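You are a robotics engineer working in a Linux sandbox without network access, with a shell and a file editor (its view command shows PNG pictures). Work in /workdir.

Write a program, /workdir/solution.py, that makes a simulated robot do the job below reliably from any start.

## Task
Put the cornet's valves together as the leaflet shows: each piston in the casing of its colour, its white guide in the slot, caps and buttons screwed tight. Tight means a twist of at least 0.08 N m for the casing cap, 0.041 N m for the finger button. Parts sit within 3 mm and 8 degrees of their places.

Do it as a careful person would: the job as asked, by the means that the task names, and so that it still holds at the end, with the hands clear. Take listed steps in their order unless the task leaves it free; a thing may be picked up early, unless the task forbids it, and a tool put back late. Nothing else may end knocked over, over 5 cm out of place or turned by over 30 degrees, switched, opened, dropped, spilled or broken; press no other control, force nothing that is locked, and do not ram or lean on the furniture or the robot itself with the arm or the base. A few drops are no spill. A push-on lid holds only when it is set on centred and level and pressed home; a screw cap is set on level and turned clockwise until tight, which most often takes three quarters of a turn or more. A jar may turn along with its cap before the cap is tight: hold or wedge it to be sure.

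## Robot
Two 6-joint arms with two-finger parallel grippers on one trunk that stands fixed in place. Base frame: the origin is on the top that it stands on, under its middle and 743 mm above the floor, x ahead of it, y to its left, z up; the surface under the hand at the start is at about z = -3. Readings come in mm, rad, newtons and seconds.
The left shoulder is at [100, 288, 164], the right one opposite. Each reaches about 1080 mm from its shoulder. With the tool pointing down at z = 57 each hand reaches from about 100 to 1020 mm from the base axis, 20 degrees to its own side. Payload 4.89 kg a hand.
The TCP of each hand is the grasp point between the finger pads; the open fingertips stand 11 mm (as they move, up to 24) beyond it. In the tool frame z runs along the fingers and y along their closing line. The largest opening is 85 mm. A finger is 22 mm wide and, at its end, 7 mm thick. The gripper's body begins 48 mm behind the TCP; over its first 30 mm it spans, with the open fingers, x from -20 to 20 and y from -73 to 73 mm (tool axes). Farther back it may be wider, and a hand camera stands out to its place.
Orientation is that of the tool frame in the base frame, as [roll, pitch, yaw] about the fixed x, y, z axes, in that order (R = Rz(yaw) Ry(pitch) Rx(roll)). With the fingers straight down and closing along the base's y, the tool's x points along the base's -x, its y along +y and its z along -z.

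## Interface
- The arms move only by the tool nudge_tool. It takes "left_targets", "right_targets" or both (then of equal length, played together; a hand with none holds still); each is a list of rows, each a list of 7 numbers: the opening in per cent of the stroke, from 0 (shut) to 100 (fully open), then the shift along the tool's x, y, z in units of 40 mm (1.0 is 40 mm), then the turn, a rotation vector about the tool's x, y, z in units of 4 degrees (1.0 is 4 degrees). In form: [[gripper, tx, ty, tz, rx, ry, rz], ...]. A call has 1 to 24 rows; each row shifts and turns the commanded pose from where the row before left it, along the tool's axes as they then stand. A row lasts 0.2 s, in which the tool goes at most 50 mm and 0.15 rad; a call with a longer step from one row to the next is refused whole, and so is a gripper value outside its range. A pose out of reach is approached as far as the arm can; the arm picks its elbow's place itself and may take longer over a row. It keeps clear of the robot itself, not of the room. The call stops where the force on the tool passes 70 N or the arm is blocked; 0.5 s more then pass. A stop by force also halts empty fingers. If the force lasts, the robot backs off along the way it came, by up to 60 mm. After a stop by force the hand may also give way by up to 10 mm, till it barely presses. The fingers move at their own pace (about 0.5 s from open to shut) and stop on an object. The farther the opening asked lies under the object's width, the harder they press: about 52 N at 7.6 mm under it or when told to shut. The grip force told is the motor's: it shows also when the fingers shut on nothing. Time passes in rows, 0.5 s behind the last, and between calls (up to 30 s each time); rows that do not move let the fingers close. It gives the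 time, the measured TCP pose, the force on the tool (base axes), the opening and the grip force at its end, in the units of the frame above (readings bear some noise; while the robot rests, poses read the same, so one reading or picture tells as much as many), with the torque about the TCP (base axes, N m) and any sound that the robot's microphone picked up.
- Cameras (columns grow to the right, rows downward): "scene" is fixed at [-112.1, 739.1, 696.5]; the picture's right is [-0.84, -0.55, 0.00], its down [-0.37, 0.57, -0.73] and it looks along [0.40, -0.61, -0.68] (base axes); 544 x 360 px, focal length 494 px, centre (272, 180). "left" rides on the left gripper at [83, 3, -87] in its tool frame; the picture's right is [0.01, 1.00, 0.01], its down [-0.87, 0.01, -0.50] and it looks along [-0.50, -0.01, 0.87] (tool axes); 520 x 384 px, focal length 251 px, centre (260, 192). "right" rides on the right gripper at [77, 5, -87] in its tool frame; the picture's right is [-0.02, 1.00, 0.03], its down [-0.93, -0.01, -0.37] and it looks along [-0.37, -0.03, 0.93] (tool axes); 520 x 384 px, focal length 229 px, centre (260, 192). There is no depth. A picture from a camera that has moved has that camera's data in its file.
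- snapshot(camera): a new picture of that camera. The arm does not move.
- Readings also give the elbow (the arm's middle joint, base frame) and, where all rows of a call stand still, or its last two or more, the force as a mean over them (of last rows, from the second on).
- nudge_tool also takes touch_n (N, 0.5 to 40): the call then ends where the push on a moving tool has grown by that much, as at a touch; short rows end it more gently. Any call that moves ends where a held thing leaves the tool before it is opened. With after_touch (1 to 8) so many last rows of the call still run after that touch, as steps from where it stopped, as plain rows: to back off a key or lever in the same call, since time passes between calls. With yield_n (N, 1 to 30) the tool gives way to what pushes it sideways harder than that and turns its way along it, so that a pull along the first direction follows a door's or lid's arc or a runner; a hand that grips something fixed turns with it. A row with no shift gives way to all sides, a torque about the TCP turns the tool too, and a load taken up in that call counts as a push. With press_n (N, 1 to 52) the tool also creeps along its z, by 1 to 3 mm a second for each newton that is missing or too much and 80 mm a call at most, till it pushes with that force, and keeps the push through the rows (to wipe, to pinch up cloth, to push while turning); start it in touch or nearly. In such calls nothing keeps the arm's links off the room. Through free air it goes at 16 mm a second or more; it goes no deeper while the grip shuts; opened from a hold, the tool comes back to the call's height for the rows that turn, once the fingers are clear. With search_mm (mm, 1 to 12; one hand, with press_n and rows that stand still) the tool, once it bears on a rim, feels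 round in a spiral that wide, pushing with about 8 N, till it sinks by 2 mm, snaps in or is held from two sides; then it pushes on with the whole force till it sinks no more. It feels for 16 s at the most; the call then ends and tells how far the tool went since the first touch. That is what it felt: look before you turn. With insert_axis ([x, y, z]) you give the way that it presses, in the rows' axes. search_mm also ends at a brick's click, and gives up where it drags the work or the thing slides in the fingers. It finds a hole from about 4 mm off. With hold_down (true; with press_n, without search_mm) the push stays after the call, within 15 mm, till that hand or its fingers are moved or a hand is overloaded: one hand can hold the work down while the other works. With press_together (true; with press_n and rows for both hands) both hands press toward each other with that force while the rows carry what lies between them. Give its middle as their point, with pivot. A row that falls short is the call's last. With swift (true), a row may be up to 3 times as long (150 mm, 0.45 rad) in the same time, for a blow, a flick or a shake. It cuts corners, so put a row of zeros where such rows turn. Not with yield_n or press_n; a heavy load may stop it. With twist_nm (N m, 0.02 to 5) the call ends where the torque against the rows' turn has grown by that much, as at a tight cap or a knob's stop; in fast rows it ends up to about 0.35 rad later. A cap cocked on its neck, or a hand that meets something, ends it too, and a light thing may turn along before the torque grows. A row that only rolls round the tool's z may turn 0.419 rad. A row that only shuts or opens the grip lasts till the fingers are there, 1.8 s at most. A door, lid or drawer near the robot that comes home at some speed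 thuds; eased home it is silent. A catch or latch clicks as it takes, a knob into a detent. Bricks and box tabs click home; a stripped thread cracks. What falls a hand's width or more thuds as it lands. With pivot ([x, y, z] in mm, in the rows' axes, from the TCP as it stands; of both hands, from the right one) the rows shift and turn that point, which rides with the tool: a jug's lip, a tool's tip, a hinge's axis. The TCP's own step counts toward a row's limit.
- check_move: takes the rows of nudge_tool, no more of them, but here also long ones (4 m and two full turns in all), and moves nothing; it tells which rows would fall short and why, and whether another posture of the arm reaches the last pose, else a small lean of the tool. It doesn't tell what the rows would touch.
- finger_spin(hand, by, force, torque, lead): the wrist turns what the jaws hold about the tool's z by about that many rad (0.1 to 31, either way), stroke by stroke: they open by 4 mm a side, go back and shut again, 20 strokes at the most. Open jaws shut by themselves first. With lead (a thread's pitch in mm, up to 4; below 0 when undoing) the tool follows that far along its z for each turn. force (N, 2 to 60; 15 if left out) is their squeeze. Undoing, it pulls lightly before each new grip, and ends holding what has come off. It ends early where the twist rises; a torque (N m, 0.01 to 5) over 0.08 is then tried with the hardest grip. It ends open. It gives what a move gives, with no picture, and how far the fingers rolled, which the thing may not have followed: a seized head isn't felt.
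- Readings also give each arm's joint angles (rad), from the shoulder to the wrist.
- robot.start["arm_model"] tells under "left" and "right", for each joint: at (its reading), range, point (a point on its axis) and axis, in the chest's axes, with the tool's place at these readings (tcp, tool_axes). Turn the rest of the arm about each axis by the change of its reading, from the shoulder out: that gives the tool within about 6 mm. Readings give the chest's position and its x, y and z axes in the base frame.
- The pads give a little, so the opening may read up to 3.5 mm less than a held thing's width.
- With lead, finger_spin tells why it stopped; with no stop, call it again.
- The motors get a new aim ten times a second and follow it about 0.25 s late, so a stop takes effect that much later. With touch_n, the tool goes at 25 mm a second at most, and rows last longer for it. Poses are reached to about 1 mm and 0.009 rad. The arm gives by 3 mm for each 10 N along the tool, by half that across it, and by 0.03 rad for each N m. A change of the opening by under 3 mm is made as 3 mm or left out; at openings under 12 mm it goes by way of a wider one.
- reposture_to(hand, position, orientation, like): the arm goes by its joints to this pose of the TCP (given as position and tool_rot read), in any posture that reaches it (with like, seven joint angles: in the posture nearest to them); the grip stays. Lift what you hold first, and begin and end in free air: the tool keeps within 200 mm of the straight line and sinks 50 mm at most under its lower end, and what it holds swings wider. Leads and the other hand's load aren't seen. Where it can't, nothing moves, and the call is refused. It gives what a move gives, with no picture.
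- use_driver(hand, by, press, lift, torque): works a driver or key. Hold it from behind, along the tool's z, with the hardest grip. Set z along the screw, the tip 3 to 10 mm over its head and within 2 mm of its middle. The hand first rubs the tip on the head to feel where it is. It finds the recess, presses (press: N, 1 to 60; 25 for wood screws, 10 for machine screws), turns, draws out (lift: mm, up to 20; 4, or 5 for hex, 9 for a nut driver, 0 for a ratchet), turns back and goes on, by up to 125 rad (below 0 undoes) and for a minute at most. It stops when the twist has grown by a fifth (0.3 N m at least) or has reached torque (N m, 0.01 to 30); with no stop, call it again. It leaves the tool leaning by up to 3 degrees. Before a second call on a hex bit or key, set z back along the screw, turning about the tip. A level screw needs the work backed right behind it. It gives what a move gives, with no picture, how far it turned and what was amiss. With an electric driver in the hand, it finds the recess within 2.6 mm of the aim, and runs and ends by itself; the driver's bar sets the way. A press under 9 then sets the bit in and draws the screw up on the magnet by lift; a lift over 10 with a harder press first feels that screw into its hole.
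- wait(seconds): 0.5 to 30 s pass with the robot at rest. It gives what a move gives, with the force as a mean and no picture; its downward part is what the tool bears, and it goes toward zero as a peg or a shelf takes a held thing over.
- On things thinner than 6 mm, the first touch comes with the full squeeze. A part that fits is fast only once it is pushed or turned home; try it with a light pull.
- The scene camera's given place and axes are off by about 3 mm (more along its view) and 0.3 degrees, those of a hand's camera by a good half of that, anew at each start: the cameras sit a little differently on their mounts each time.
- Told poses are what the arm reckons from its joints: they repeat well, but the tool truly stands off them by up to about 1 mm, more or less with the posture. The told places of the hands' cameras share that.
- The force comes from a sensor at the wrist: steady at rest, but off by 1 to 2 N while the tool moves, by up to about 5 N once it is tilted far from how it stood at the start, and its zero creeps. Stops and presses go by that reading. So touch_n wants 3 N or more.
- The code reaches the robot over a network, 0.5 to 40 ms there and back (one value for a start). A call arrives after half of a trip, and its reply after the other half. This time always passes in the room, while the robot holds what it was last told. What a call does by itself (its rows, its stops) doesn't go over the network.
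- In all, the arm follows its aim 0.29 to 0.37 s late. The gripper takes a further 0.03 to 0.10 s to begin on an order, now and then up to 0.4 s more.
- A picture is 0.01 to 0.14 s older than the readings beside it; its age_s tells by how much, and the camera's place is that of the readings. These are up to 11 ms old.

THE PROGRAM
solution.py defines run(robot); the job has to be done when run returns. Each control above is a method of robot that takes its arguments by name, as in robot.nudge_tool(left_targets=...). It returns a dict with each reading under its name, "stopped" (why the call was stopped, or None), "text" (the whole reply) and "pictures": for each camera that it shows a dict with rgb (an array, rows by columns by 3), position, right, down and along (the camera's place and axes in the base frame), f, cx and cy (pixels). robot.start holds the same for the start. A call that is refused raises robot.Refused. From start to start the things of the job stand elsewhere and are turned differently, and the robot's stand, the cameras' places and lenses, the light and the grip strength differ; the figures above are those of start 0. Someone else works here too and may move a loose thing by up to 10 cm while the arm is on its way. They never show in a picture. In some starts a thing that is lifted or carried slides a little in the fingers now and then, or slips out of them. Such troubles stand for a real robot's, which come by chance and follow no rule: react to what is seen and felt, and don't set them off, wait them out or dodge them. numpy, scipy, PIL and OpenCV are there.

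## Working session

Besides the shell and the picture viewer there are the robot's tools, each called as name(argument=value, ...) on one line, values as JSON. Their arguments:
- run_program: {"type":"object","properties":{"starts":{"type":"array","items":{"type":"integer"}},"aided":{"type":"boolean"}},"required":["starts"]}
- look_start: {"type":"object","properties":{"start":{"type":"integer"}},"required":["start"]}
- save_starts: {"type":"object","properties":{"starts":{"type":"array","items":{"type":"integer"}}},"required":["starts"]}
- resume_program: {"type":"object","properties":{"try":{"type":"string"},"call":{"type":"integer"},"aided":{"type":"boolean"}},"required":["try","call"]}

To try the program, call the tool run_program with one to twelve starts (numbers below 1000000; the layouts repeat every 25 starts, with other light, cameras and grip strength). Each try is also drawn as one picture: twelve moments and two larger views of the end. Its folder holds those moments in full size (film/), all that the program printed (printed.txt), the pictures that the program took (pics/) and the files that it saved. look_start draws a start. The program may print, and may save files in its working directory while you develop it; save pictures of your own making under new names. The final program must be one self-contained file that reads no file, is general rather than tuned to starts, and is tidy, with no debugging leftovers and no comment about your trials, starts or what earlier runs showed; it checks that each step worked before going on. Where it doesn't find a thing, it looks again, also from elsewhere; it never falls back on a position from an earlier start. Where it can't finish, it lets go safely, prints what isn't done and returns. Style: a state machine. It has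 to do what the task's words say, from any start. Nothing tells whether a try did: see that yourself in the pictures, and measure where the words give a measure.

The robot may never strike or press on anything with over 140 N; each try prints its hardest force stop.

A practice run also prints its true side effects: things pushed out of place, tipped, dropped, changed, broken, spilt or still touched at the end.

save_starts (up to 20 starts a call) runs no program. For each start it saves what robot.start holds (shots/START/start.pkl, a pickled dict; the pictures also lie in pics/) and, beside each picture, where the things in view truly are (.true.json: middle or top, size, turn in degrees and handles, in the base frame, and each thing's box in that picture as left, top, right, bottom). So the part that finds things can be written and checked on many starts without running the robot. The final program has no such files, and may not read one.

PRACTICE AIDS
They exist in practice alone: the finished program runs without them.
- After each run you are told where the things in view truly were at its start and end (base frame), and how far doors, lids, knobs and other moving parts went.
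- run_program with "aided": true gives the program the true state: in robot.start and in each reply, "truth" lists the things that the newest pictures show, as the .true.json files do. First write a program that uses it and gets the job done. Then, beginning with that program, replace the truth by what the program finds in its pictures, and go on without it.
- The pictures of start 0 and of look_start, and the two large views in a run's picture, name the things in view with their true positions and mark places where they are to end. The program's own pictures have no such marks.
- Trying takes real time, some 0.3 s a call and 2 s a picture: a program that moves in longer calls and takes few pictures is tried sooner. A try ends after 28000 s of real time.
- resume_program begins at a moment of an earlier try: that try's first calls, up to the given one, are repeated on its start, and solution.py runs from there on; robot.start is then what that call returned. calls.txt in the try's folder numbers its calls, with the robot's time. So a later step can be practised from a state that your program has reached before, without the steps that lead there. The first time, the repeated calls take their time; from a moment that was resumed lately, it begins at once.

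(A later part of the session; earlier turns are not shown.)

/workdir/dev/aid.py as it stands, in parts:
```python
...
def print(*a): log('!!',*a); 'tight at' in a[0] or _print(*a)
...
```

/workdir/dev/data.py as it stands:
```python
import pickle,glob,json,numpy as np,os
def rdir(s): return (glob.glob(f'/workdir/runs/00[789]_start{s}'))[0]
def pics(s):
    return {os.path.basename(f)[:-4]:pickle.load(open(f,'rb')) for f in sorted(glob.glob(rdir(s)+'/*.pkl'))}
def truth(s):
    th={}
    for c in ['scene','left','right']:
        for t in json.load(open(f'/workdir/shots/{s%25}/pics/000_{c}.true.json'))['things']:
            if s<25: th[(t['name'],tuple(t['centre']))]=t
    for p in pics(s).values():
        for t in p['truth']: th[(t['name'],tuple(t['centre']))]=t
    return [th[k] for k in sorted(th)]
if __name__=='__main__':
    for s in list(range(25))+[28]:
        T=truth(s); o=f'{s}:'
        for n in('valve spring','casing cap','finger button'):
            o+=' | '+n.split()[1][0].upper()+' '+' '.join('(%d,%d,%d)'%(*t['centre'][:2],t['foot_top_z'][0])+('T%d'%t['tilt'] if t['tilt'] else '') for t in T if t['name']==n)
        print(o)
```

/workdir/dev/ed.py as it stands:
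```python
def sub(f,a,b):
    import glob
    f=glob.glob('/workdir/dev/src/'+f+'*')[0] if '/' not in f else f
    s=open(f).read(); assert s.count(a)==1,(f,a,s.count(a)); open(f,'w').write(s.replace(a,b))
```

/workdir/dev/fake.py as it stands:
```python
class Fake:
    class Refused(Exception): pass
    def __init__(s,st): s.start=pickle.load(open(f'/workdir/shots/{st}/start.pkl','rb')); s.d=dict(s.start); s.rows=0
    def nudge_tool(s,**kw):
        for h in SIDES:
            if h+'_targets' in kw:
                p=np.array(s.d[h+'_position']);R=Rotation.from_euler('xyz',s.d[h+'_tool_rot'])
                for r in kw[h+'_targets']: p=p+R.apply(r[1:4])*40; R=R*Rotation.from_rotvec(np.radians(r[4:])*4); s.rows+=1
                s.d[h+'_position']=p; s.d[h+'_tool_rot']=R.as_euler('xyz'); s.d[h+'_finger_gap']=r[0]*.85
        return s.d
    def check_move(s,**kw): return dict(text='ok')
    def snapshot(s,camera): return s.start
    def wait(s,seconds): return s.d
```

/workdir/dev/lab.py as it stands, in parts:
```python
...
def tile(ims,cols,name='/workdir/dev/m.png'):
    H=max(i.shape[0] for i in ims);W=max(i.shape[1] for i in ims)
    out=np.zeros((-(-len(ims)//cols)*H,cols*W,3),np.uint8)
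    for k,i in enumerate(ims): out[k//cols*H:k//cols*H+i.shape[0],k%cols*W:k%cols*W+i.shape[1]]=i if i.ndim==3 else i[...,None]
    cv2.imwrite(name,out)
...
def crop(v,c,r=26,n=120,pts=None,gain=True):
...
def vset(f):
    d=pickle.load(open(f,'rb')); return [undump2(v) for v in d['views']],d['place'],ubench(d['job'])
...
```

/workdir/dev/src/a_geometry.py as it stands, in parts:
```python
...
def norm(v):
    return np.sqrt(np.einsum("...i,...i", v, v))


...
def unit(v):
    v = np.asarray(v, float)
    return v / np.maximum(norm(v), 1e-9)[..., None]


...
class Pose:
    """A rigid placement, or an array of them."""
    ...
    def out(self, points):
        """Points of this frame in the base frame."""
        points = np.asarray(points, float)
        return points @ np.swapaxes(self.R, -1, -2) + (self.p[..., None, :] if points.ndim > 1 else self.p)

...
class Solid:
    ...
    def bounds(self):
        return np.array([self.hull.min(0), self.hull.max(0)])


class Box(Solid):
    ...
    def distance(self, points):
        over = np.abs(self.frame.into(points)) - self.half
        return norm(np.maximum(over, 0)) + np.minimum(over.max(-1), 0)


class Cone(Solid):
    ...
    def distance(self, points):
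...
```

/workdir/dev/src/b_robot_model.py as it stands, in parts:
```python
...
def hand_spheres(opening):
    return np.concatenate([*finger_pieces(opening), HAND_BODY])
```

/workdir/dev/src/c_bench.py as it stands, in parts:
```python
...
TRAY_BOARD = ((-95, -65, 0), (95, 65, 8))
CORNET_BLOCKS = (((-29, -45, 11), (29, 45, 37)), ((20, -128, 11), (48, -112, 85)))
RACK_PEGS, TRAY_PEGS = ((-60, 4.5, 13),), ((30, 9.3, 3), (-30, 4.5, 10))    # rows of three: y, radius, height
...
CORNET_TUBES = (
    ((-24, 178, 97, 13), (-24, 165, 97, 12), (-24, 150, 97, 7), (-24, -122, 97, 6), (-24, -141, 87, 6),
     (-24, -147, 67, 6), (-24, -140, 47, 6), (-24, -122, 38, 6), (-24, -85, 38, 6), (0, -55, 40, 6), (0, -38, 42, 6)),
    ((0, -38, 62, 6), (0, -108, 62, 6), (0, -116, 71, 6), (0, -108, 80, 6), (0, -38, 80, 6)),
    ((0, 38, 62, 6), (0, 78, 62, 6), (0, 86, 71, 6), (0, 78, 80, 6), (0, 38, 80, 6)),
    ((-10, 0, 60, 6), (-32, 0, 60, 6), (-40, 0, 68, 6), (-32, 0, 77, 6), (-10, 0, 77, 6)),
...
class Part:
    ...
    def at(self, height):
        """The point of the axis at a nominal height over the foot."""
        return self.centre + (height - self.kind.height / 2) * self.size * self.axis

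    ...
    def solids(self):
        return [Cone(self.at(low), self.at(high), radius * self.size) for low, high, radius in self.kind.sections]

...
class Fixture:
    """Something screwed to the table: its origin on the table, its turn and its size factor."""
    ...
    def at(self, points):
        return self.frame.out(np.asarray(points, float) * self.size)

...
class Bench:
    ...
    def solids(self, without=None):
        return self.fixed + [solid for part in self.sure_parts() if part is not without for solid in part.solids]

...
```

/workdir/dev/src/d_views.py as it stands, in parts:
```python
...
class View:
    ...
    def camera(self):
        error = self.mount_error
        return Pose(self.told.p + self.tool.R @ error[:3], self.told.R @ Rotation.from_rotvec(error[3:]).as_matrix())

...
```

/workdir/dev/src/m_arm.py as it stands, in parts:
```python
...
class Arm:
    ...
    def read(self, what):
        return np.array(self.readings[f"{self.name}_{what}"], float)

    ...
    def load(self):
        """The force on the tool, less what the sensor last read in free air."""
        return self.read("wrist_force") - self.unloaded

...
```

```bash
cd /workdir && cut -c1-170 runs/038_start38/log.txt | grep -n "" | sed -n '/CHOOSE piston/,$p' | head -60
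```

```text
49:266 CHOOSE piston red piston[248.  349.8  49.4] T0 s999
50:266 EXAMINE left t467 cpu61 mem377
51:285   views left 4 [248.  349.8  64.5] | true blue piston [  0.   -1.8 -13.5] T0 Y-73.0
52:293   piston piston[248.6 347.7  51.3] T0 s43 blue g-161 | true blue piston [-0.6  0.3 -0.3] T0 Y-73.0
53:293 PICK left t516 cpu67 mem377
54:301   close True 4.50 4.63 90.1 [-0.2 -0.1  0.1]
55:302 CARRY left t534 cpu67 mem377
56:308   hand piston[-0.  -0.  44.6] T179 s43 blue g146 -> [0. 0. 0.] 0.00 miss [ 0.1  0.1 -0.3] | true blue piston [-0.6 -0.4 -0.4] T0 Y-96.0
57:308 INSERT left t548 cpu67 mem432
58:311     press -10.00 20.00 -> -10.1 0.00 [-3.2  0.9 14.5]
59:311   sinks True to -10.00 at -10.1 [0. 0.] 0.00 [-3.2  0.9 14.5]
60:312     slide -17.5 0.00 [-3.3  0.4 14.6] [ 0.  -0.1  0. ]
61:313     slide -48.1 0.00 [-0.2 -0.6 14. ] [ 0.  -0.2  0. ]
62:314     press -66.50 24.00 -> -56.8* 0.00 [ 0.  -0.5  1.3]
63:315     slide -25.6 2.50 [  2.   -4.  -20.2] [ 0.3 -0.8  0. ]
64:316 !! Setback: the left arm was stopped: the arm fell short.
65:316 RECOVER left t568 cpu67 mem432
66:317 CARRY left t571 cpu67 mem432
67:321   hand piston[-0.  -0.  44.6] T179 s43 blue g146 -> [0. 0. 0.] 0.00 miss [-0.3  0.6 -0. ] | true blue piston [-0.4  0.2  0.3] T1 Y-107.0
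68:321 INSERT left t574 cpu67 mem435
69:324     press -10.00 20.00 -> -12.1 0.00 [-2.1  2.4 15.2]
70:324   sinks True to -10.00 at -12.1 [0. 0.] 0.00 [-2.1  2.4 15.2]
71:325     slide -18.5 0.00 [-2.   2.3 14.6] [-0.3  0.7  0. ]
72:326     slide -49.3 0.00 [-0.1  0.  14.3] [-0.3  0.7  0. ]
73:327     press -66.50 24.30 -> -56.9* 0.00 [-0.4 -0.2  1.9]
74:328     slide -32.4 2.50 [  6.2  -7.9 -23.5] [ 0.6 -0.5  0. ]
75:329     slide -48.5 5.00 [-2.   2.1 15.1] [ 0.3 -0.2  0. ]
76:330     press -66.50 25.10 -> -56.8* 5.00 [ 0.  -0.8  2.3]
77:331     slide -25.4 0.00 [  2.5  -3.6 -19.4] [ 0.7 -0.7  0. ]
78:332 !! Setback: the left arm was stopped: the arm fell short.
79:332 RECOVER left t600 cpu67 mem435
80:333 CARRY left t603 cpu67 mem435
81:337   hand piston[-0.  -0.  44.6] T179 s43 blue g146 -> [0. 0. 0.] 0.00 miss [-0.3 -0.4 -0.2] | true blue piston [-1.2  0.8  0.2] T1 Y-109.0
82:337 INSERT left t605 cpu67 mem435
83:340     press -10.00 20.00 -> -10.9 0.00 [-0.1  1.3 14.9]
84:340   sinks True to -10.00 at -10.9 [0. 0.] 0.00 [-0.1  1.3 14.9]
85:341     slide -19.0 0.00 [ 0.2  0.7 14.6] [0.  0.1 0. ]
86:342     slide -48.7 0.00 [-1.5  6.3 17.9] [-0.2  1.1  0. ]
87:343     press -66.50 27.90 -> -57.0* 0.00 [-0.5  0.4  2.1]
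88:344     slide -25.3 2.50 [  2.6  -3.  -19.3] [0.2 0.6 0. ]
89:345 !! Setback: the left arm was stopped: the arm fell short.
90:345 RECOVER left t625 cpu67 mem435
91:346 CARRY left t627 cpu67 mem435
92:350   hand piston[-0.  -0.  44.6] T179 s43 blue g146 -> [0. 0. 0.] 0.00 miss [-0.1  0.2 -0.9] | true blue piston [ 0.3 -0.2 -0.3] T3 Y-109.0
93:350 INSERT left t630 cpu68 mem435
94:353   sinks False to -10.00 at 0.1* [0. 0.] 0.00 [-0.1 -0.1  0.4]
95:356   sinks False to -10.00 at 0.3* [ 1.  -0.7] 0.00 [ 0.1 -0.2 -0.2]
96:359   sinks False to -10.00 at 0.3* [1.1 0.5] 0.00 [-0.2  0.   0.1]
97:362   sinks False to -10.00 at 0.3* [0.1 1.2] 0.00 [ 0.3 -0.1  0. ]
98:365     press -10.00 20.00 -> -11.6 0.00 [-2.5  2.6 14.7]
99:365   sinks True to -10.00 at -11.6 [-1.   0.7] 0.00 [-2.5  2.6 14.7]
100:366     slide -19.0 0.00 [-2.3  2.  14.9] [-1.4  1.2  0. ]
101:367     slide -49.3 0.00 [-0.2  0.4 16.4] [-1.4  1.3  0. ]
102:368     press -66.50 26.40 -> -56.7* 0.00 [ 2.  -2.9  1. ]
103:369     slide -34.8 2.50 [ 13.7 -12.1 -29. ] [ 0.7 -0.5  0. ]
104:370     slide -50.2 5.00 [-1.5  1.3 14.3] [ 0.4 -0.3  0. ]
105:371     press -66.50 24.30 -> -56.7* 5.00 [-0.2 -0.5  2.3]
106:372     slide -23.6 0.00 [ -0.7   0.9 -18.8] [ 0.3 -0.2  0. ]
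107:373 !! Setback: the left arm was stopped: the arm fell short.
108:373 RECOVER left t670 cpu68 mem435
```

```bash
cd /workdir && cut -c1-190 runs/038_start49/log.txt | grep -v "^[0-9]* \(CARRY\|RECOVER\)" | tail -75 | head -50
```

```text
1170 EXAMINE right t2261 cpu306 mem440
1188   views right 4 [ 319.  -221.3    7.5] | true blue piston [-102.   229.3   97.5] T0 Y-92.0
1188   rec button[ 317.4 -224.3   10. ] T24 s-1 | true blue piston [-100.4  232.3   95. ] T0 Y-92.0
1188 CHOOSE button green cap[249.1 143.8  17.9] T95 s10
1188 EXAMINE left t2294 cpu314 mem440
1208   views left 4 [249.1 143.8  17.9] | true red piston [-33.1 -82.8  87.1] T0 Y-94.0
1208   rec button[238.  140.5  12.7] T26 s1 | true red piston [-22.  -79.5  92.3] T0 Y-94.0
1208 CHOOSE button green button[234.2 -51.3  11.6] T0 s5
1208 EXAMINE right t2335 cpu321 mem440
1229   views right 4 [234.2 -51.3  11.6] | true finger button [-1.2 -0.7  0.4] T0 Y13.0
1229   rec button[233.3 -52.   11. ] T0 s27 | true finger button [-0.3  0.   1. ] T0 Y13.0
1229 PICK right t2380 cpu327 mem440
1236 !! Setback: the button is not where it was seen.
1237 CHOOSE button green button[233.3 -52.   11. ] T0 s27
1237 EXAMINE right t2424 cpu362 mem440
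1257   views right 4 [233.3 -52.   11. ] | true finger button [-0.3  0.   1. ] T0 Y13.0
1257   rec button[233.1 -52.   11.1] T1 s29 | true finger button [-0.1 -0.   0.9] T0 Y13.0
1257 PICK right t2457 cpu368 mem440
1264 !! Setback: the button is not where it was seen.
1265 CHOOSE button green button[233.1 -52.   11.1] T0 s29
1265 EXAMINE right t2500 cpu402 mem440
1285   views right 4 [233.1 -52.   11.1] | true finger button [-0.1 -0.   0.9] T0 Y13.0
1285   rec button[233.3 -52.   11. ] T0 s32 | true finger button [-0.3  0.   1. ] T0 Y13.0
1285 PICK right t2535 cpu408 mem440
1292 !! Setback: the button is not where it was seen.
1293 CHOOSE button green button[233.3 -52.   11. ] T0 s32
1293 EXAMINE right t2578 cpu445 mem440
1314   views right 4 [233.3 -52.   11. ] | true finger button [-0.3  0.   1. ] T0 Y13.0
1314   rec button[233.  -51.7  11. ] T0 s31 | true finger button [-0.  -0.3  1. ] T0 Y13.0
1314 PICK right t2617 cpu453 mem440
1321 !! Setback: the button is not where it was seen.
1322 CHOOSE button green button[233.  -51.7  11. ] T0 s31
1322 EXAMINE right t2660 cpu498 mem440
1342   views right 4 [233.  -51.7  11. ] | true finger button [-0.  -0.3  1. ] T0 Y13.0
1342   rec button[233.1 -51.9  11. ] T0 s32 | true finger button [-0.1 -0.1  1. ] T0 Y13.0
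1342 PICK right t2695 cpu503 mem440
1349 !! Setback: the button is not where it was seen.
1350 CHOOSE button green button[233.1 -51.9  11. ] T0 s32
1350 EXAMINE right t2738 cpu539 mem440
1371   views right 4 [233.1 -51.9  11. ] | true finger button [-0.1 -0.1  1. ] T0 Y13.0
1371   rec button[233.2 -52.1  11. ] T0 s30 | true finger button [-0.2  0.1  1. ] T0 Y13.0
1371 PICK right t2778 cpu545 mem440
1378 !! Setback: the button is not where it was seen.
1379 CHOOSE button green button[233.2 -52.1  11. ] T0 s30
1379 EXAMINE right t2821 cpu582 mem440
1400   views right 4 [233.2 -52.1  11. ] | true finger button [-0.2  0.1  1. ] T0 Y13.0
1400   rec button[232.8 -52.1  11. ] T0 s29 | true finger button [0.2 0.1 1. ] T0 Y13.0
1400 PICK right t2860 cpu588 mem440
1407 !! Setback: the button is not where it was seen.
1408 CHOOSE button green button[232.8 -52.1  11. ] T0 s29
```

```bash
cd /workdir && awk '$1>=308 && $1<=332' runs/038_start38/raw.txt | cut -c1-220; echo; awk '$1>=1229 && $1<=1237' runs/038_start49/raw.txt | cut -c1-220;  awk '$1>=1257 && $1<=1265' runs/038_start49/raw.txt | cut -c1-220
```

```text
309 {'left_targets': 10, 'touch_n': 10.1} [245.8, 13.4, 219.5] [3.14, -0.004, -0.648] [-0.2, -0.2, -0.6] [0.03, -0.02, -0.02] 4.5 None
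310 {'left_targets': 14, 'touch_n': 4.01} [245.9, 13.3, 215.5] [3.14, -0.004, -0.646] [-0.2, 0.0, -0.1] [-0.02, -0.03, 0.01] 4.5 stopped in row 8 (left hand): the force on the tool changed 
311 {'left_targets': 15, 'touch_n': 19.51} [246.4, 12.7, 207.7] [-3.142, 0.002, -0.641] [-3.2, 1.3, 13.9] [0.09, 0.21, 0.01] 4.5 None
312 {'left_targets': 2, 'touch_n': 25.29} [246.6, 13.0, 200.2] [-3.142, 0.0, -0.641] [-3.3, 0.8, 14.0] [0.02, 0.13, -0.01] 4.5 None
313 {'left_targets': 7, 'touch_n': 25.46} [246.2, 12.9, 169.4] [-3.14, -0.009, -0.641] [-0.2, -0.2, 13.4] [-0.06, -0.01, 0.01] 4.5 None
314 {'left_targets': 20, 'touch_n': 10.0} [246.1, 13.0, 160.6] [3.142, -0.009, -0.641] [0.0, -0.1, 0.7] [-0.05, 0.01, 0.01] 4.5 stopped in row 15 (left hand): the force on the tool changed
315 {'left_targets': 7, 'touch_n': 40.0} [245.2, 13.6, 192.1] [-3.14, 0.007, -0.604] [2.0, -3.6, -20.8] [-0.15, -0.19, -0.03] 4.5 None
316 {'left_targets': 7, 'touch_n': 40.0} [246.2, 12.4, 176.1] [-3.133, 0.012, -0.553] [-4.0, 4.0, 14.9] [0.21, 0.14, 0.03] 4.5 None
317 {'left_targets': 9} [245.9, 13.2, 223.5] [-3.134, 0.009, -0.553] [0.2, -0.1, -0.4] [-0.02, 0.03, 0.0] 4.5 None
319 {'left_targets': 3} [245.8, 13.5, 268.2] [3.14, 0.0, -0.642] [0.2, 0.0, -1.2] [-0.03, 0.03, -0.02] 4.5 None
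322 {'left_targets': 10, 'touch_n': 9.7} [245.5, 13.8, 220.7] [3.14, -0.006, -0.649] [-0.1, -0.3, -0.7] [0.02, -0.01, -0.01] 4.5 None
323 {'left_targets': 15, 'touch_n': 3.51} [245.4, 13.9, 215.6] [3.14, -0.006, -0.649] [-0.5, 0.1, 0.4] [0.02, -0.02, -0.02] 4.5 stopped in row 8 (left hand): the force on the tool changed 
324 {'left_targets': 15, 'touch_n': 18.39} [245.7, 13.3, 205.7] [3.141, 0.0, -0.641] [-1.9, 2.4, 14.0] [0.18, 0.2, 0.0] 4.5 None
325 {'left_targets': 2, 'touch_n': 24.94} [245.9, 13.1, 199.2] [3.141, -0.002, -0.641] [-1.8, 2.3, 13.4] [0.1, 0.1, 0.01] 4.5 None
326 {'left_targets': 7, 'touch_n': 25.45} [245.6, 13.4, 168.2] [3.14, -0.007, -0.64] [0.1, 0.0, 13.1] [0.04, 0.05, 0.0] 4.5 None
327 {'left_targets': 20, 'touch_n': 10.0} [245.7, 13.4, 160.5] [3.14, -0.005, -0.641] [-0.2, -0.2, 0.7] [-0.04, -0.07, 0.01] 4.5 stopped in row 13 (left hand): the force on the tool changed
328 {'left_targets': 7, 'touch_n': 40.0} [245.1, 13.8, 185.2] [3.14, 0.002, -0.606] [6.4, -7.9, -24.7] [-0.3, -0.25, -0.04] 4.5 None
329 {'left_targets': 7, 'touch_n': 40.0} [245.7, 13.4, 169.0] [-3.141, 0.007, -0.56] [-1.8, 2.1, 13.9] [0.19, 0.14, -0.01] 4.5 None
330 {'left_targets': 20, 'touch_n': 10.07} [246.0, 13.1, 160.6] [-3.141, 0.008, -0.56] [0.2, -0.8, 1.1] [0.08, 0.06, 0.0] 4.5 stopped in row 14 (left hand): the force on the tool changed
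331 {'left_targets': 7, 'touch_n': 40.0} [244.9, 13.9, 192.3] [3.14, -0.004, -0.639] [2.7, -3.6, -20.6] [-0.14, -0.18, -0.01] 4.5 None
332 {'left_targets': 7, 'touch_n': 40.0} [246.3, 12.7, 176.5] [-3.14, -0.003, -0.724] [-4.1, 4.8, 15.6] [0.27, 0.19, -0.01] 4.5 None

1230 {'right_targets': 3} [327.2, -26.8, 127.3] [3.14, 0.698, 0.258] [0.3, 0.8, 0.6] [-0.11, -0.02, 0.04] 21.6 None
1232 {'right_targets': 24} [301.5, -24.8, 52.6] [-3.098, -0.871, -2.761] [0.1, 1.0, 0.4] [-0.13, -0.06, 0.07] 21.6 None
1233 {'right_targets': 2} [270.4, -34.3, 42.2] [3.134, -1.044, -2.699] [0.3, 1.2, 0.1] [-0.12, 0.0, 0.07] 21.6 None
1234 {'right_targets': 9, 'touch_n': 4.0} [256.2, -40.3, 32.8] [3.133, -1.045, -2.699] [-0.4, 1.5, -0.2] [-0.11, -0.02, 0.07] 21.6 stopped in row 9 (right hand): the force on the tool changed
1235 {'right_targets': 3} [256.3, -40.3, 32.9] [3.133, -1.045, -2.699] [0.1, 1.3, 0.0] [-0.12, 0.01, 0.09] 21.6 None
1236 {'right_targets': 1} [270.3, -35.0, 41.8] [-3.132, -1.047, -2.712] [-0.3, 1.3, -0.1] [-0.14, -0.02, 0.11] 21.6 None
1237 {'right_targets': 1} [270.1, -34.9, 49.1] [-3.132, -1.047, -2.712] [0.0, 1.4, 0.0] [-0.14, 0.0, 0.1] 21.6 None
1258 {'right_targets': 3} [326.4, -27.8, 126.5] [3.14, 0.7, 0.264] [0.1, 1.3, 0.3] [-0.17, -0.03, 0.08] 22.4 None
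1260 {'right_targets': 24} [300.3, -24.7, 52.3] [-3.093, -0.871, -2.765] [0.0, 1.3, 0.6] [-0.14, -0.07, 0.1] 22.4 None
1261 {'right_targets': 2} [270.6, -33.7, 42.2] [3.134, -1.044, -2.7] [0.3, 1.3, 0.4] [-0.13, -0.03, 0.11] 22.4 None
1262 {'right_targets': 9, 'touch_n': 4.0} [256.3, -40.2, 33.3] [3.134, -1.044, -2.7] [0.9, 3.1, 0.2] [-0.15, 0.01, 0.13] 22.4 stopped in row 9 (right hand): the force on the tool changed
1263 {'right_targets': 3} [256.2, -40.2, 33.3] [3.135, -1.044, -2.702] [0.6, 2.8, 0.4] [-0.16, 0.01, 0.11] 22.4 None
1264 {'right_targets': 1} [270.2, -35.0, 42.0] [-3.131, -1.045, -2.716] [0.0, 1.3, 0.2] [-0.14, -0.03, 0.1] 22.4 None
1265 {'right_targets': 1} [270.3, -35.3, 49.5] [-3.131, -1.047, -2.716] [-0.1, 1.5, -0.2] [-0.17, 0.01, 0.13] 22.4 None
```

```bash
cd /workdir && head -22 runs/038_start38/log.txt | cut -c1-200; grep -n "rims" runs/038_start49/log.txt; ls runs/038_start38 runs/038_start38/film | head -80 | tr '\n' ' '
```

```text
0 SURVEY right t0 cpu0 mem105
84 SIGHT_VALVES right t94 cpu7 mem253
105   rims [247.   39.8 125.9] -3.06 0.994 0.53
129   rims [246.2  39.7 125.6] -2.90 0.993 0.52
129 [(27.0, 'red'), (-27.0, 'blue'), (0.0, 'green')] level -6.85 
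   cap[ 103.1 -113.3   -1.7] T3 s67; cap[ 197.3 -266.     5.6] T2 s54; spring[114.8  65.   10.1] T2 s50; button[ 135.7 -265.9   -1. ] T0 s46; spring[258.4 473.9  10.1] T2 s45; button[161.9 -39.9  -0.5
129 CHOOSE spring red spring[114.8  65.   10.1] T2 s50
129 EXAMINE left t168 cpu32 mem376
150   views left 4 [114.8  65.   10.1] | true valve spring [0.2 1.  0.9] T0 Y-85.0
150   rec spring[115.2  65.6   9.9] T0 s66 | true valve spring [-0.2  0.4  1.1] T0 Y-85.0
150 PICK left t232 cpu39 mem376
155   close True 14.10 14.70 29.0 [ 0.2 -0.3  0.1]
156 CARRY left t251 cpu39 mem376
158 INSERT left t254 cpu39 mem376
160   sinks True to -18.80 at -20.8 [0. 0.] 0.00 [-0.2  0.5  0.5]
160 RELEASE left t262 cpu39 mem376
162   close False 9.90 14.70 0.2 [0.2 0.2 0.1]
163 CHECK left t266 cpu39 mem376
163 CHOOSE spring blue spring[258.4 473.9  10.1] T2 s45
163 EXAMINE left t266 cpu39 mem376
180   views left 4 [258.4 473.9  10.1] | true valve spring [-0.4  0.1  0.9] T0 Y143.0
180   rec spring[258.1 474.2  10. ] T1 s53 | true valve spring [-0.1 -0.2  1. ] T0 Y143.0
3:107   rims [217.2  34.6 126.5] 1.31 0.994 0.53
4:131   rims [216.8  35.  125.5] 1.51 0.993 0.56
runs/038_start38: calls.txt film film.png guide0293.pkl hand0308.pkl hand0321.pkl hand0337.pkl hand0350.pkl hand0378.pkl hand0397.pkl hand0410.pkl hand0416.pkl job0129.pkl job0163.pkl job0206.pkl job0266.pkl log.txt overview.pkl pics printed.txt raw.txt solution.py views0150.pkl views0180.pkl views0224.pkl views0251.pkl views0285.pkl  runs/038_start38/film: 00_0s.png 01_29s.png 02_53s.png 03_89s.png 04_128s.png 05_167s.png 06_231s.png 07_286s.png 08_359s.png 09_509s.png 10_635s.png 11_765s.png 
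```

```bash
cd /workdir && for d in runs/03[358]_*; do grep -H "press -66\|hand piston" $d/log.txt | sed 's/runs.//; s/.log.txt//; s/hand piston.*true/H/; s/press -66.50//' | cut -c1-110; done | awk '/ H /{h=$0; next} /\*/{if(h) print h; h=""; print}' | head -60
```

```text
035_start30:284   H green piston [-1.2 -0.3  0.2] T0 Y-98.0
035_start30:290      16.50 -> -57.2* 0.00 [ 0.9 -0.2  1.5]
035_start30:293      15.80 -> -57.4* 5.00 [ 0.4 -0.7  1.3]
035_start30:296      16.10 -> -57.3* -5.00 [ 0.  -0.8 -0.6]
035_start30:299      15.70 -> -57.3* 10.00 [-0.1 -0.1 -0.9]
035_start30:302      16.60 -> -57.5* -10.00 [ 0.  -0.1 -1. ]
035_start30:305      15.70 -> -66.0* 15.00 [ 0.6  0.2 -0.2]
035_start32:282   H red piston [-0.5  0.1  0.7] T0 Y-88.0
035_start32:287      10.40 -> -66.2* 0.00 [1.1 0.4 1.5]
035_start32:331   H blue piston [-1.1 -0.2 -0.2] T0 Y-95.0
035_start32:337      11.90 -> -57.1* 0.00 [3.4 2.1 1. ]
035_start33:262   H blue piston [-1.6  0.2 -0.1] T0 Y-86.0
035_start33:267      12.10 -> -64.9* 0.00 [ 0.  -0.9  1.2]
035_start35:274   H blue piston [-1.1  0.   0.5] T0 Y-89.0
035_start35:279      12.80 -> -65.7* 0.00 [1.  0.  1.6]
035_start35:354   H red piston [-1.  -0.5 -1. ] T0 Y-85.0
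035_start35:359      12.50 -> -66.4* 0.00 [-0.6  0.2  1.4]
035_start35:415   H green piston [-0.7 -0.2  0. ] T0 Y-89.0
035_start35:420      12.90 -> -66.1* 0.00 [-0.1 -0.3  1.2]
035_start43:361   H green piston [-0.6 -0.2  0.2] T0 Y-94.0
035_start43:367      12.90 -> -66.1* 0.00 [ 0.3 -1.3  2.2]
035_start62:260   H red piston [-0.5 -0.5  0.2] T0 Y-81.0
035_start62:266      13.50 -> -56.5* 0.00 [ 0.7 -0.7  1.9]
035_start62:269      14.10 -> -56.7* 5.00 [ 0.5 -0.3  1.7]
035_start62:331   H green piston [-0.   0.4  0.9] T0 Y-88.0
035_start62:336      12.60 -> -66.3* 0.00 [-0.1 -0.8  1.7]
038_start25:518   H blue piston [-0.2 -0.4  0.4] T2 Y-98.0
038_start25:532      13.30 -> -66.8* 0.00 [ 0.3 -0.1  2.2]
038_start36:264   H red piston [-1.8  0.7  0.3] T0 Y-98.0
038_start36:270      26.50 -> -66.3* 0.00 [-0.4 -0.8  2. ]
038_start36:361   H green piston [-1.2  0.4  0.3] T0 Y-95.0
038_start36:367      21.70 -> -66.1* 0.00 [-0.1 -0.6  1.6]
038_start38:308   H blue piston [-0.6 -0.4 -0.4] T0 Y-96.0
038_start38:314      24.00 -> -56.8* 0.00 [ 0.  -0.5  1.3]
038_start38:321   H blue piston [-0.4  0.2  0.3] T1 Y-107.0
038_start38:327      24.30 -> -56.9* 0.00 [-0.4 -0.2  1.9]
038_start38:330      25.10 -> -56.8* 5.00 [ 0.  -0.8  2.3]
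038_start38:337   H blue piston [-1.2  0.8  0.2] T1 Y-109.0
038_start38:343      27.90 -> -57.0* 0.00 [-0.5  0.4  2.1]
038_start38:350   H blue piston [ 0.3 -0.2 -0.3] T3 Y-109.0
038_start38:368      26.40 -> -56.7* 0.00 [ 2.  -2.9  1. ]
038_start38:371      24.30 -> -56.7* 5.00 [-0.2 -0.5  2.3]
038_start38:378   H blue piston [-0.6  0.1  0.1] T1 Y-109.0
038_start38:384      26.00 -> -56.9* 0.00 [ 0.2 -0.5  2. ]
038_start38:387      24.30 -> -56.8* 5.00 [  2.   -3.2 -14.5]
038_start38:390      25.50 -> -56.8* -5.00 [  1.3  -2.3 -15.6]
038_start38:397   H blue piston [-1.2  0.1  0.2] T0 Y-110.0
038_start38:403      31.00 -> -56.8* 0.00 [-0.3  0.1  1.6]
038_start40:323   H green piston [-0.9  0.2  0.3] T0 Y-92.0
038_start40:329      15.70 -> -57.6* 0.00 [ 0.4 -0.7  1.3]
038_start40:332      15.70 -> -57.5* 5.00 [ 0.3 -1.1 -4.7]
038_start40:335      15.80 -> -57.5* -5.00 [ 0.1 -1.7 -4.5]
038_start40:380   H blue piston [-1.6 -0.1  0.3] T0 Y-87.0
038_start40:386      15.80 -> -65.9* 0.00 [-0.4 -0.3  1.9]
038_start41:312   H green piston [-1.5 -0.9  0. ] T0 Y-101.0
038_start41:318      16.40 -> -56.4* 0.00 [-0.1 -0.5  1.7]
038_start41:362   H blue piston [-1.  -0.5  1.4] T0 Y-99.0
038_start41:368      16.70 -> -65.4* 0.00 [-0.4 -0.3  1.8]
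038_start42:262   H red piston [-0.5  0.4 -0.6] T0 Y-84.0
038_start42:268      25.20 -> -66.1* 0.00 [0.  0.  2.4]grep: runs/033_start27/log.txt: No such file or directory
```

```bash
cd /workdir && sed -n 23,48p runs/038_start38/log.txt | cut -c1-150;  cut -c1-150 runs/038_start38/log.txt | tail -42 | grep "hand\|press -66\|!!"
```

```text
180 PICK left t291 cpu45 mem376
186   close True 13.50 14.70 28.4 [ 0.  -0.4 -0.2]
187 CARRY left t314 cpu45 mem376
189 INSERT left t319 cpu45 mem376
192   sinks False to -18.80 at -12.0* [0. 0.] 0.00 [-0.3 -0.5 -0.5]
195   sinks False to -18.80 at -12.4* [-0.2  1.2] 0.00 [ 0.  -0.5 -0.6]
198   sinks False to -18.80 at -12.4* [-1.1  0.4] 0.00 [-0.2 -0.6 -0.4]
201   sinks False to -18.80 at -12.3* [-0.9 -0.8] 0.00 [-0.3 -0.5 -0.4]
203   sinks True to -18.80 at -20.2 [ 0.2 -1.2] 0.00 [-0.2  0.   0.3]
203 RELEASE left t352 cpu45 mem376
205   close False 9.90 14.70 0.0 [ 0.1 -0.1 -0.3]
206 CHECK left t356 cpu45 mem376
206 CHOOSE spring green spring[157.1 345.4  10.9] T2 s35
206 EXAMINE left t356 cpu45 mem376
224   views left 4 [157.1 345.4  10.9] | true valve spring [-0.1 -0.4  0.1] T0 Y-23.0
224   rec spring[157.6 346.3  10.5] T3 s16 | true valve spring [-0.6 -1.3  0.5] T0 Y-23.0
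251   views right 4 [157.1 345.4  10.9] | true valve spring [-0.1 -0.4  0.1] T0 Y-23.0
251   rec spring[157.6 346.2  10.5] T3 s13 | true valve spring [-0.6 -1.2  0.5] T0 Y-23.0
251 PICK left t419 cpu60 mem376
257   close True 14.70 14.70 39.7 [-0.3  0.5 -0.3]
258 CARRY right t447 cpu60 mem376
261 INSERT right t455 cpu61 mem376
263   sinks True to -18.80 at -19.7 [0. 0.] 0.00 [ 0.2 -0.4 -0.1]
263 RELEASE right t463 cpu61 mem376
265   close False 10.50 14.70 0.1 [ 0.1 -0.6 -1. ]
266 CHECK right t467 cpu61 mem376
368     press -66.50 26.40 -> -56.7* 0.00 [ 2.  -2.9  1. ]
371     press -66.50 24.30 -> -56.7* 5.00 [-0.2 -0.5  2.3]
373 !! Setback: the left arm was stopped: the arm fell short.
378   hand piston[-0.  -0.  44.6] T179 s43 blue g146 -> [0. 0. 0.] 0.00 miss [ 0.1 -0.3 -0.4] | true blue piston [-0.6  0.1  0.1] T1 Y-109.0
384     press -66.50 26.00 -> -56.9* 0.00 [ 0.2 -0.5  2. ]
387     press -66.50 24.30 -> -56.8* 5.00 [  2.   -3.2 -14.5]
390     press -66.50 25.50 -> -56.8* -5.00 [  1.3  -2.3 -15.6]
392 !! Setback: the left arm was stopped: the arm fell short.
397   hand piston[-0.  -0.  44.6] T179 s43 blue g146 -> [0. 0. 0.] 0.00 miss [ 0.4 -0.1 -0.6] | true blue piston [-1.2  0.1  0.2] T0 Y-110.0
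403     press -66.50 31.00 -> -56.8* 0.00 [-0.3  0.1  1.6]
405 !! Setback: the left arm was stopped: the arm fell short.
410   hand piston[-0.  -0.  44.6] T179 s43 blue g146 -> [0. 0. 0.] 0.00 miss [-0.2  0.5 -0.6] | true blue piston [-1.1 -0.2  0.2] T0 Y-110.0
416   hand piston[-0.  -0.  44.6] T179 s43 blue g146 -> [0. 0. 0.] 0.00 miss [-0.1  0.2 -0.4] | true blue piston [ 0.1 -0.1 -0.1] T0 Y77.0
421 !! Not done: the red valve's piston, the red valve's cap, the red valve's button, the blue valve's piston, the blue valve's cap, the blue valve's 
```

```bash
cd /workdir && cat > /tmp/a.py <<'E'
exec(open('/workdir/dev/lab.py').read())
V,place,b=vset('runs/038_start49/views1229.pkl')
ims=[]
for v in V:
    pts=[]
    for lo,hi in CORNET_BLOCKS:
        C=np.array(list(itertools.product(*zip(lo,hi))),float)
        for a,c in itertools.combinations(C,2):
            if (a!=c).sum()==1: pts.append(b.cornet.at(np.linspace(a,c,25)))
    ims.append(crop(v,place+[10,-15,25],75,480,np.concatenate(pts)))
tile(ims,2)
P=Pose(np.array([256.2,-40.3,32.8]),Rotation.from_euler('xyz',[3.133,-1.045,-2.699]).as_matrix())
h=hand_spheres(21.6)
for i,s in enumerate(b.solids()):
    d=s.distance(P.out(h[:,:3]))-h[:,3]; k=d.argmin()
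    if d[k]<12: print(i,type(s).__name__,s.bounds.ravel(),round(d[k],1),h[k],P.out(h[k,:3]))
E
OMP_NUM_THREADS=1 python3 /tmp/a.py; cat dev/src/b_robot_model.py | sed -n 45,90p
```

```text
1 Box [ 152.75 -145.56   -6.67  281.34  215.09    5.25] 5.6 [-11.   -18.1   24.67   0.  ] [249.45 -63.29  10.83]
8 Box [187.07 -10.68   4.25 247.02  80.21  30.08] 7.5 [-5.   20.47 -5.67  4.5 ] [254.29 -18.61  31.41]
9 Box [239.83 -91.83   4.25 268.06 -75.21  77.77] 6.8 [  5.   -19.8   13.67   4.5 ] [251.55 -64.28  30.18]
18 Cone [190.76 -53.87  25.21 223.15 -16.27  38.93] 8.1 [11.   18.1  24.67  0.  ] [224.21 -35.2   30.01]
19 Cone [212.09 -20.56  27.16 224.43  -2.27  40.96] 9.3 [ 5.   19.8  13.67  4.5 ] [234.86 -28.38  30.35]
    cuff = knee + FOREARM * (np.sin(shoulder + elbow) * ahead + np.cos(shoulder + elbow) * UP)
    link = np.cos(shoulder + elbow - bend) * ahead - np.sin(shoulder + elbow - bend) * UP
    wrist = cuff + WRIST_ASIDE * inward + WRIST_LINK * link
    z = np.cos(tip) * inward + np.sin(tip) * side * np.cross(link, inward)
    x = -np.cos(roll) * link + side * np.sin(roll) * np.cross(z, link)
    links = [(base - 170 * UP, base + 20 * UP, 62), (base + 38 * inward, base + 158 * inward, 52),
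             (base + 138 * inward, knee + 138 * inward, 55), (knee + 27 * inward, knee + 150 * inward, 58),
             (knee + 7 * inward, cuff + 7 * inward, 45), (cuff - 13 * inward, cuff + 127 * inward, 50),
             (wrist - 120 * link, wrist, 42), (wrist - 20 * z, wrist + 70 * z, 42)]
    return Pose(wrist + TOOL_LENGTH * z, np.stack([x, np.cross(z, x), z], -1)), links


def fingertip(opening):
    """How far the fingertips stand beyond the TCP."""
    return math.sqrt(57.15 ** 2 - (opening / 2 - 5.1) ** 2) - 32.2


def beads(start, end, radius, count):
    """Spheres (x, y, z, radius) along a line."""
    share = np.linspace(0, 1, count)[:, None]
    centres = np.asarray(start, float)[..., None, :] * (1 - share) + np.asarray(end, float)[..., None, :] * share
    return np.concatenate([centres, np.full((*centres.shape[:-1], 1), float(radius))], -1)


def finger_pieces(opening):
    """The convex pieces of both fingers, each as spheres in the tool frame; the pads come first."""
    y, tip = opening / 2, fingertip(opening)
    pad = [beads((-11, y + back, tip - up), (11, y + back, tip - up), 0, 3 if up else 5)
           for back in (0, 7.3) for up in (0, 8, 18, 36)]
    pad_back = [beads((x, y + 9, tip - 11), (x, y + 10, tip - 40), 4.5, 4) for x in (-5, 5)]
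    knuckle = [beads((x, y + 10, tip - 43), (x, y + 25, tip - 48), 7, 2) for x in (-8, 8)]
    outer = [beads((x, y + 25, tip - 48), (x, 52 + y / 3, -66 - y / 3), 8, 4) for x in (-7, 7)]
    inner = [beads((x, y + 8, tip - 44), (x, 13, -80), 7, 3) for x in (-13, 13)]
    return [np.concatenate(piece) * [1, sign, 1, 1] for piece in (pad, pad_back, knuckle, outer, inner) for sign in (1, -1)]


HAND_BODY = np.concatenate([
    beads((0, -24, -70), (0, 24, -70), 22, 3), beads((0, 0, -108), (0, 0, -135), 41, 2),
    beads((-41, -5, -98), (-41, 5, -110), 19, 2), beads((45, 0, -104), (55, 0, -102), 16, 2),
    beads((80, -10, -101), (80, 14, -101), 26, 2)])


def hand_spheres(opening):
    return np.concatenate([*finger_pieces(opening), HAND_BODY])
```

View /workdir/dev/m.png

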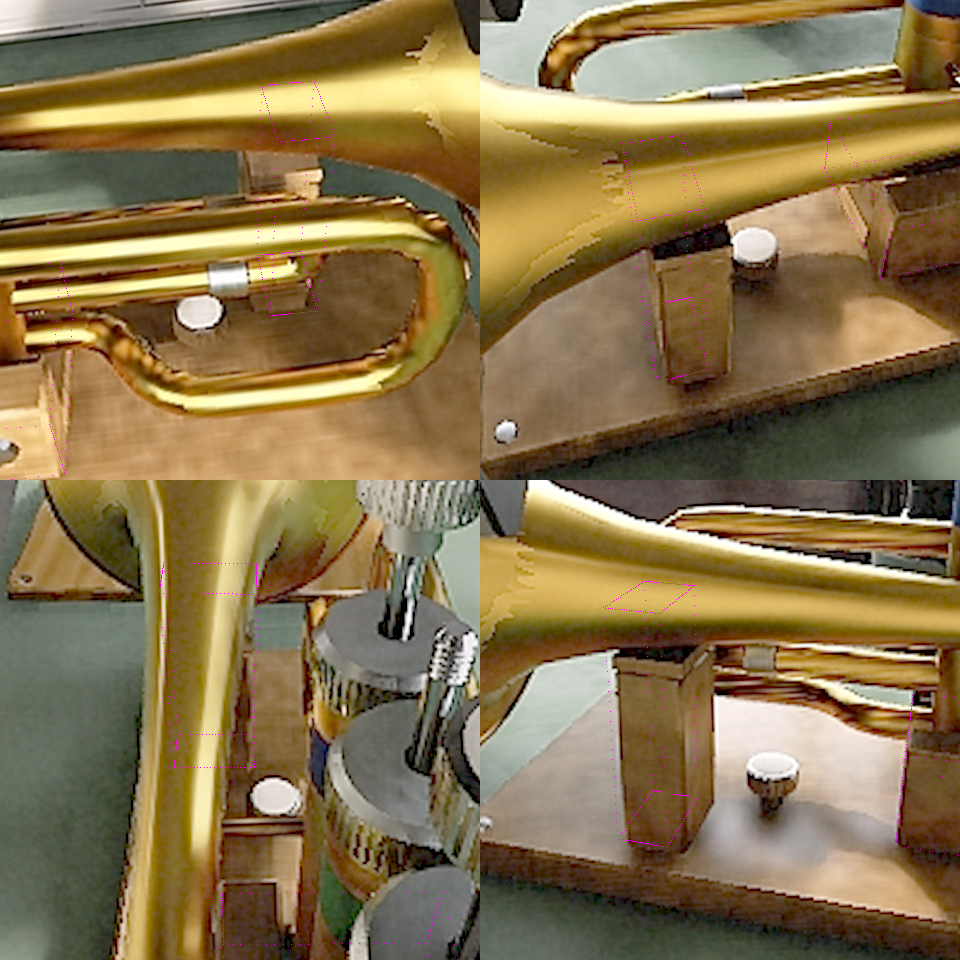

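```bash
cd /workdir && cat > /tmp/a.py <<'E'
exec(open('/workdir/dev/lab.py').read())
BL=(((-29, -45, 12), (29, 45, 37)), ((22, -125, 12), (50, -105, 72)))
ims=[]; found=[]
for f in sorted(glob.glob('runs/03[58]_*/views*.pkl')):
    d=pickle.load(open(f,'rb')); c=Fixture(*d['job']['fix'][0]); q=c.at((35,-115,35))
    for i,v in enumerate(d['views']):
        p=np.array(v['pic']['position']); s=q-p
        if norm(s)<210 and unit(s)@v['pic']['along']>.85 and s[0]<-40 and p[2]<190: found.append((norm(s),f,i,c.size))
seen=collections.Counter()
for n,f,i,k in sorted(found):
    r=f.split('/')[1]
    if seen[r]>=2 or len(ims)==9: continue
    seen[r]+=1
    V,place,b=vset(f); pts=[]; print(f,i,n,k)
    for lo,hi in BL:
        C=np.array(list(itertools.product(*zip(lo,hi))),float)
        for a,c in itertools.combinations(C,2):
            if (a!=c).sum()==1: pts.append(b.cornet.at(np.linspace(a,c,150)))
    ims.append(crop(V[i],b.cornet.at((35,-115,40)),50,330,np.concatenate(pts)))
tile(ims,3)
E
OMP_NUM_THREADS=1 python3 /tmp/a.py
```

```text
runs/038_start46/views1023.pkl 2 177.27970664134617 1.00748327591996
runs/035_start35/views1007.pkl 0 177.40740179659187 1.0589270034683778
runs/035_start34/views1255.pkl 2 188.5482607741669 0.9660982710149519
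runs/035_start35/views1061.pkl 3 192.2987486778899 1.0589270034683778
runs/035_start31/views0589.pkl 1 193.4138837393858 0.9534436882284529
runs/035_start31/views0805.pkl 0 193.67195085617828 0.9534436882284529
runs/038_start46/views1282.pkl 3 194.11815234537912 1.00748327591996
runs/035_start32/views1080.pkl 3 195.42664737157594 0.9629310102826825
runs/038_start42/views0181.pkl 1 197.10881750320104 1.0580346072089153
```

View /workdir/dev/m.png

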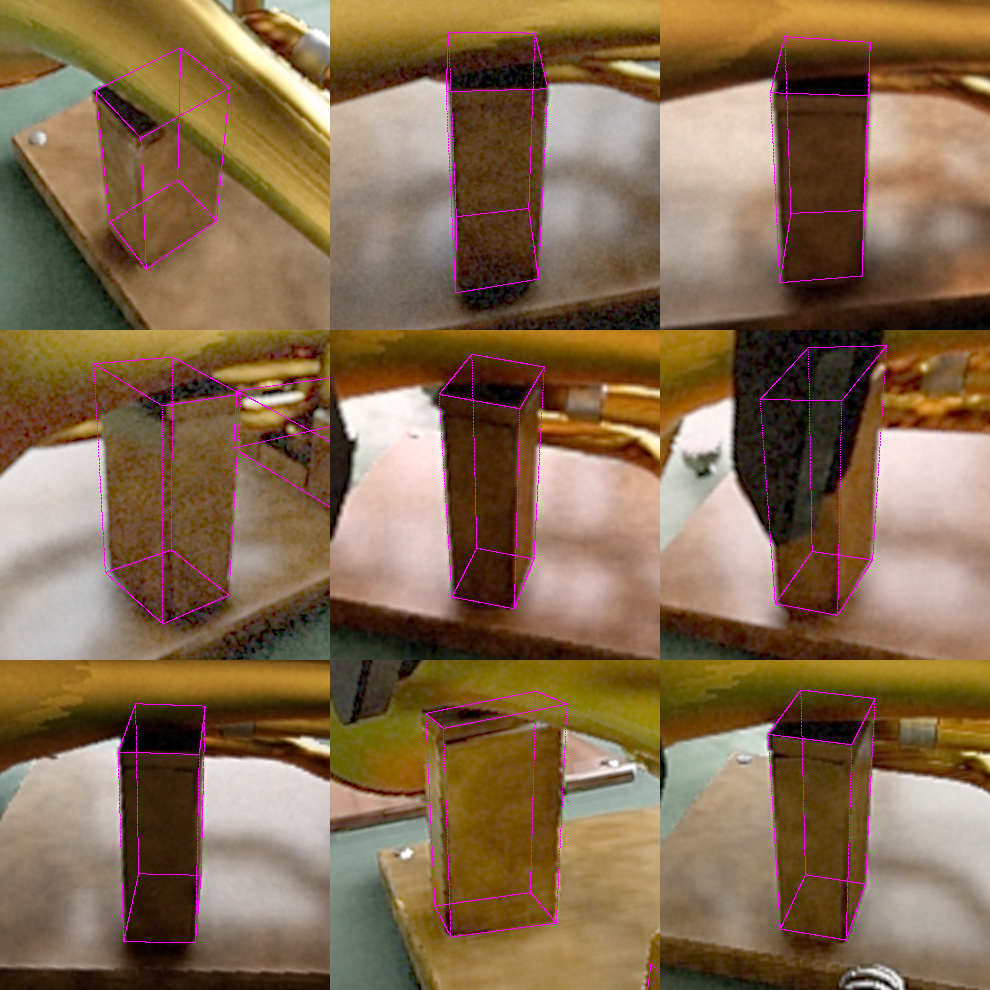

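```bash
cd /workdir && python3 - <<'E'
exec(open('dev/ed.py').read())
sub('c_','((20, -128, 11), (48, -112, 85))','((21, -125, 11), (50, -105, 76))')
E
cat > /tmp/a.py <<'E'
exec(open('/workdir/dev/lab.py').read())
ims=[]; found=[]
for f in sorted(glob.glob('runs/038_*/views*.pkl')):
    d=pickle.load(open(f,'rb')); c=Fixture(*d['job']['fix'][0])
    for t,q0 in enumerate(((0,-80,50),(0,50,50))):
      q=c.at(q0)
      for i,v in enumerate(d['views']):
        p=np.array(v['pic']['position']); s=q-p
        if norm(s)<230 and unit(s)@v['pic']['along']>.88: found.append((abs(unit(s)[2])+norm(s)/400,f,i,t,q0,int(s[0]>0)))
seen=collections.Counter()
for n,f,i,t,q0,sd in sorted(found):
    if seen[t,sd]>=1: continue
    seen[t,sd]+=1
    V,place,b=vset(f); pts=[]; print(f,i,n); v=V[i]
    for lo,hi in CORNET_BLOCKS:
        C=np.array(list(itertools.product(*zip(lo,hi))),float)
        for a,c in itertools.combinations(C,2):
            if (a!=c).sum()==1: pts.append(b.cornet.at(np.linspace(a,c,150)))
    for tube in CORNET_TUBES:
        for a,c in zip(tube,tube[1:]):
            A,C=b.cornet.at(a[:3]),b.cornet.at(c[:3]); w=unit(np.cross(C-A,A-v.camera.p))*b.size
            for s in(1,-1): pts.append(np.linspace(A+s*w*a[3],C+s*w*c[3],int(norm(C-A)*3)))
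    ims.append(crop(v,b.cornet.at(q0),100,520,np.concatenate(pts)))
tile(ims,2)
E
OMP_NUM_THREADS=1 python3 /tmp/a.py
```

```text
runs/038_start49/views1208.pkl 0 0.7835263587801338
runs/038_start40/views0506.pkl 2 0.837979886029347
runs/038_start42/views0181.pkl 2 0.8654085435445686
runs/038_start36/views0151.pkl 0 0.9665452651898718
```

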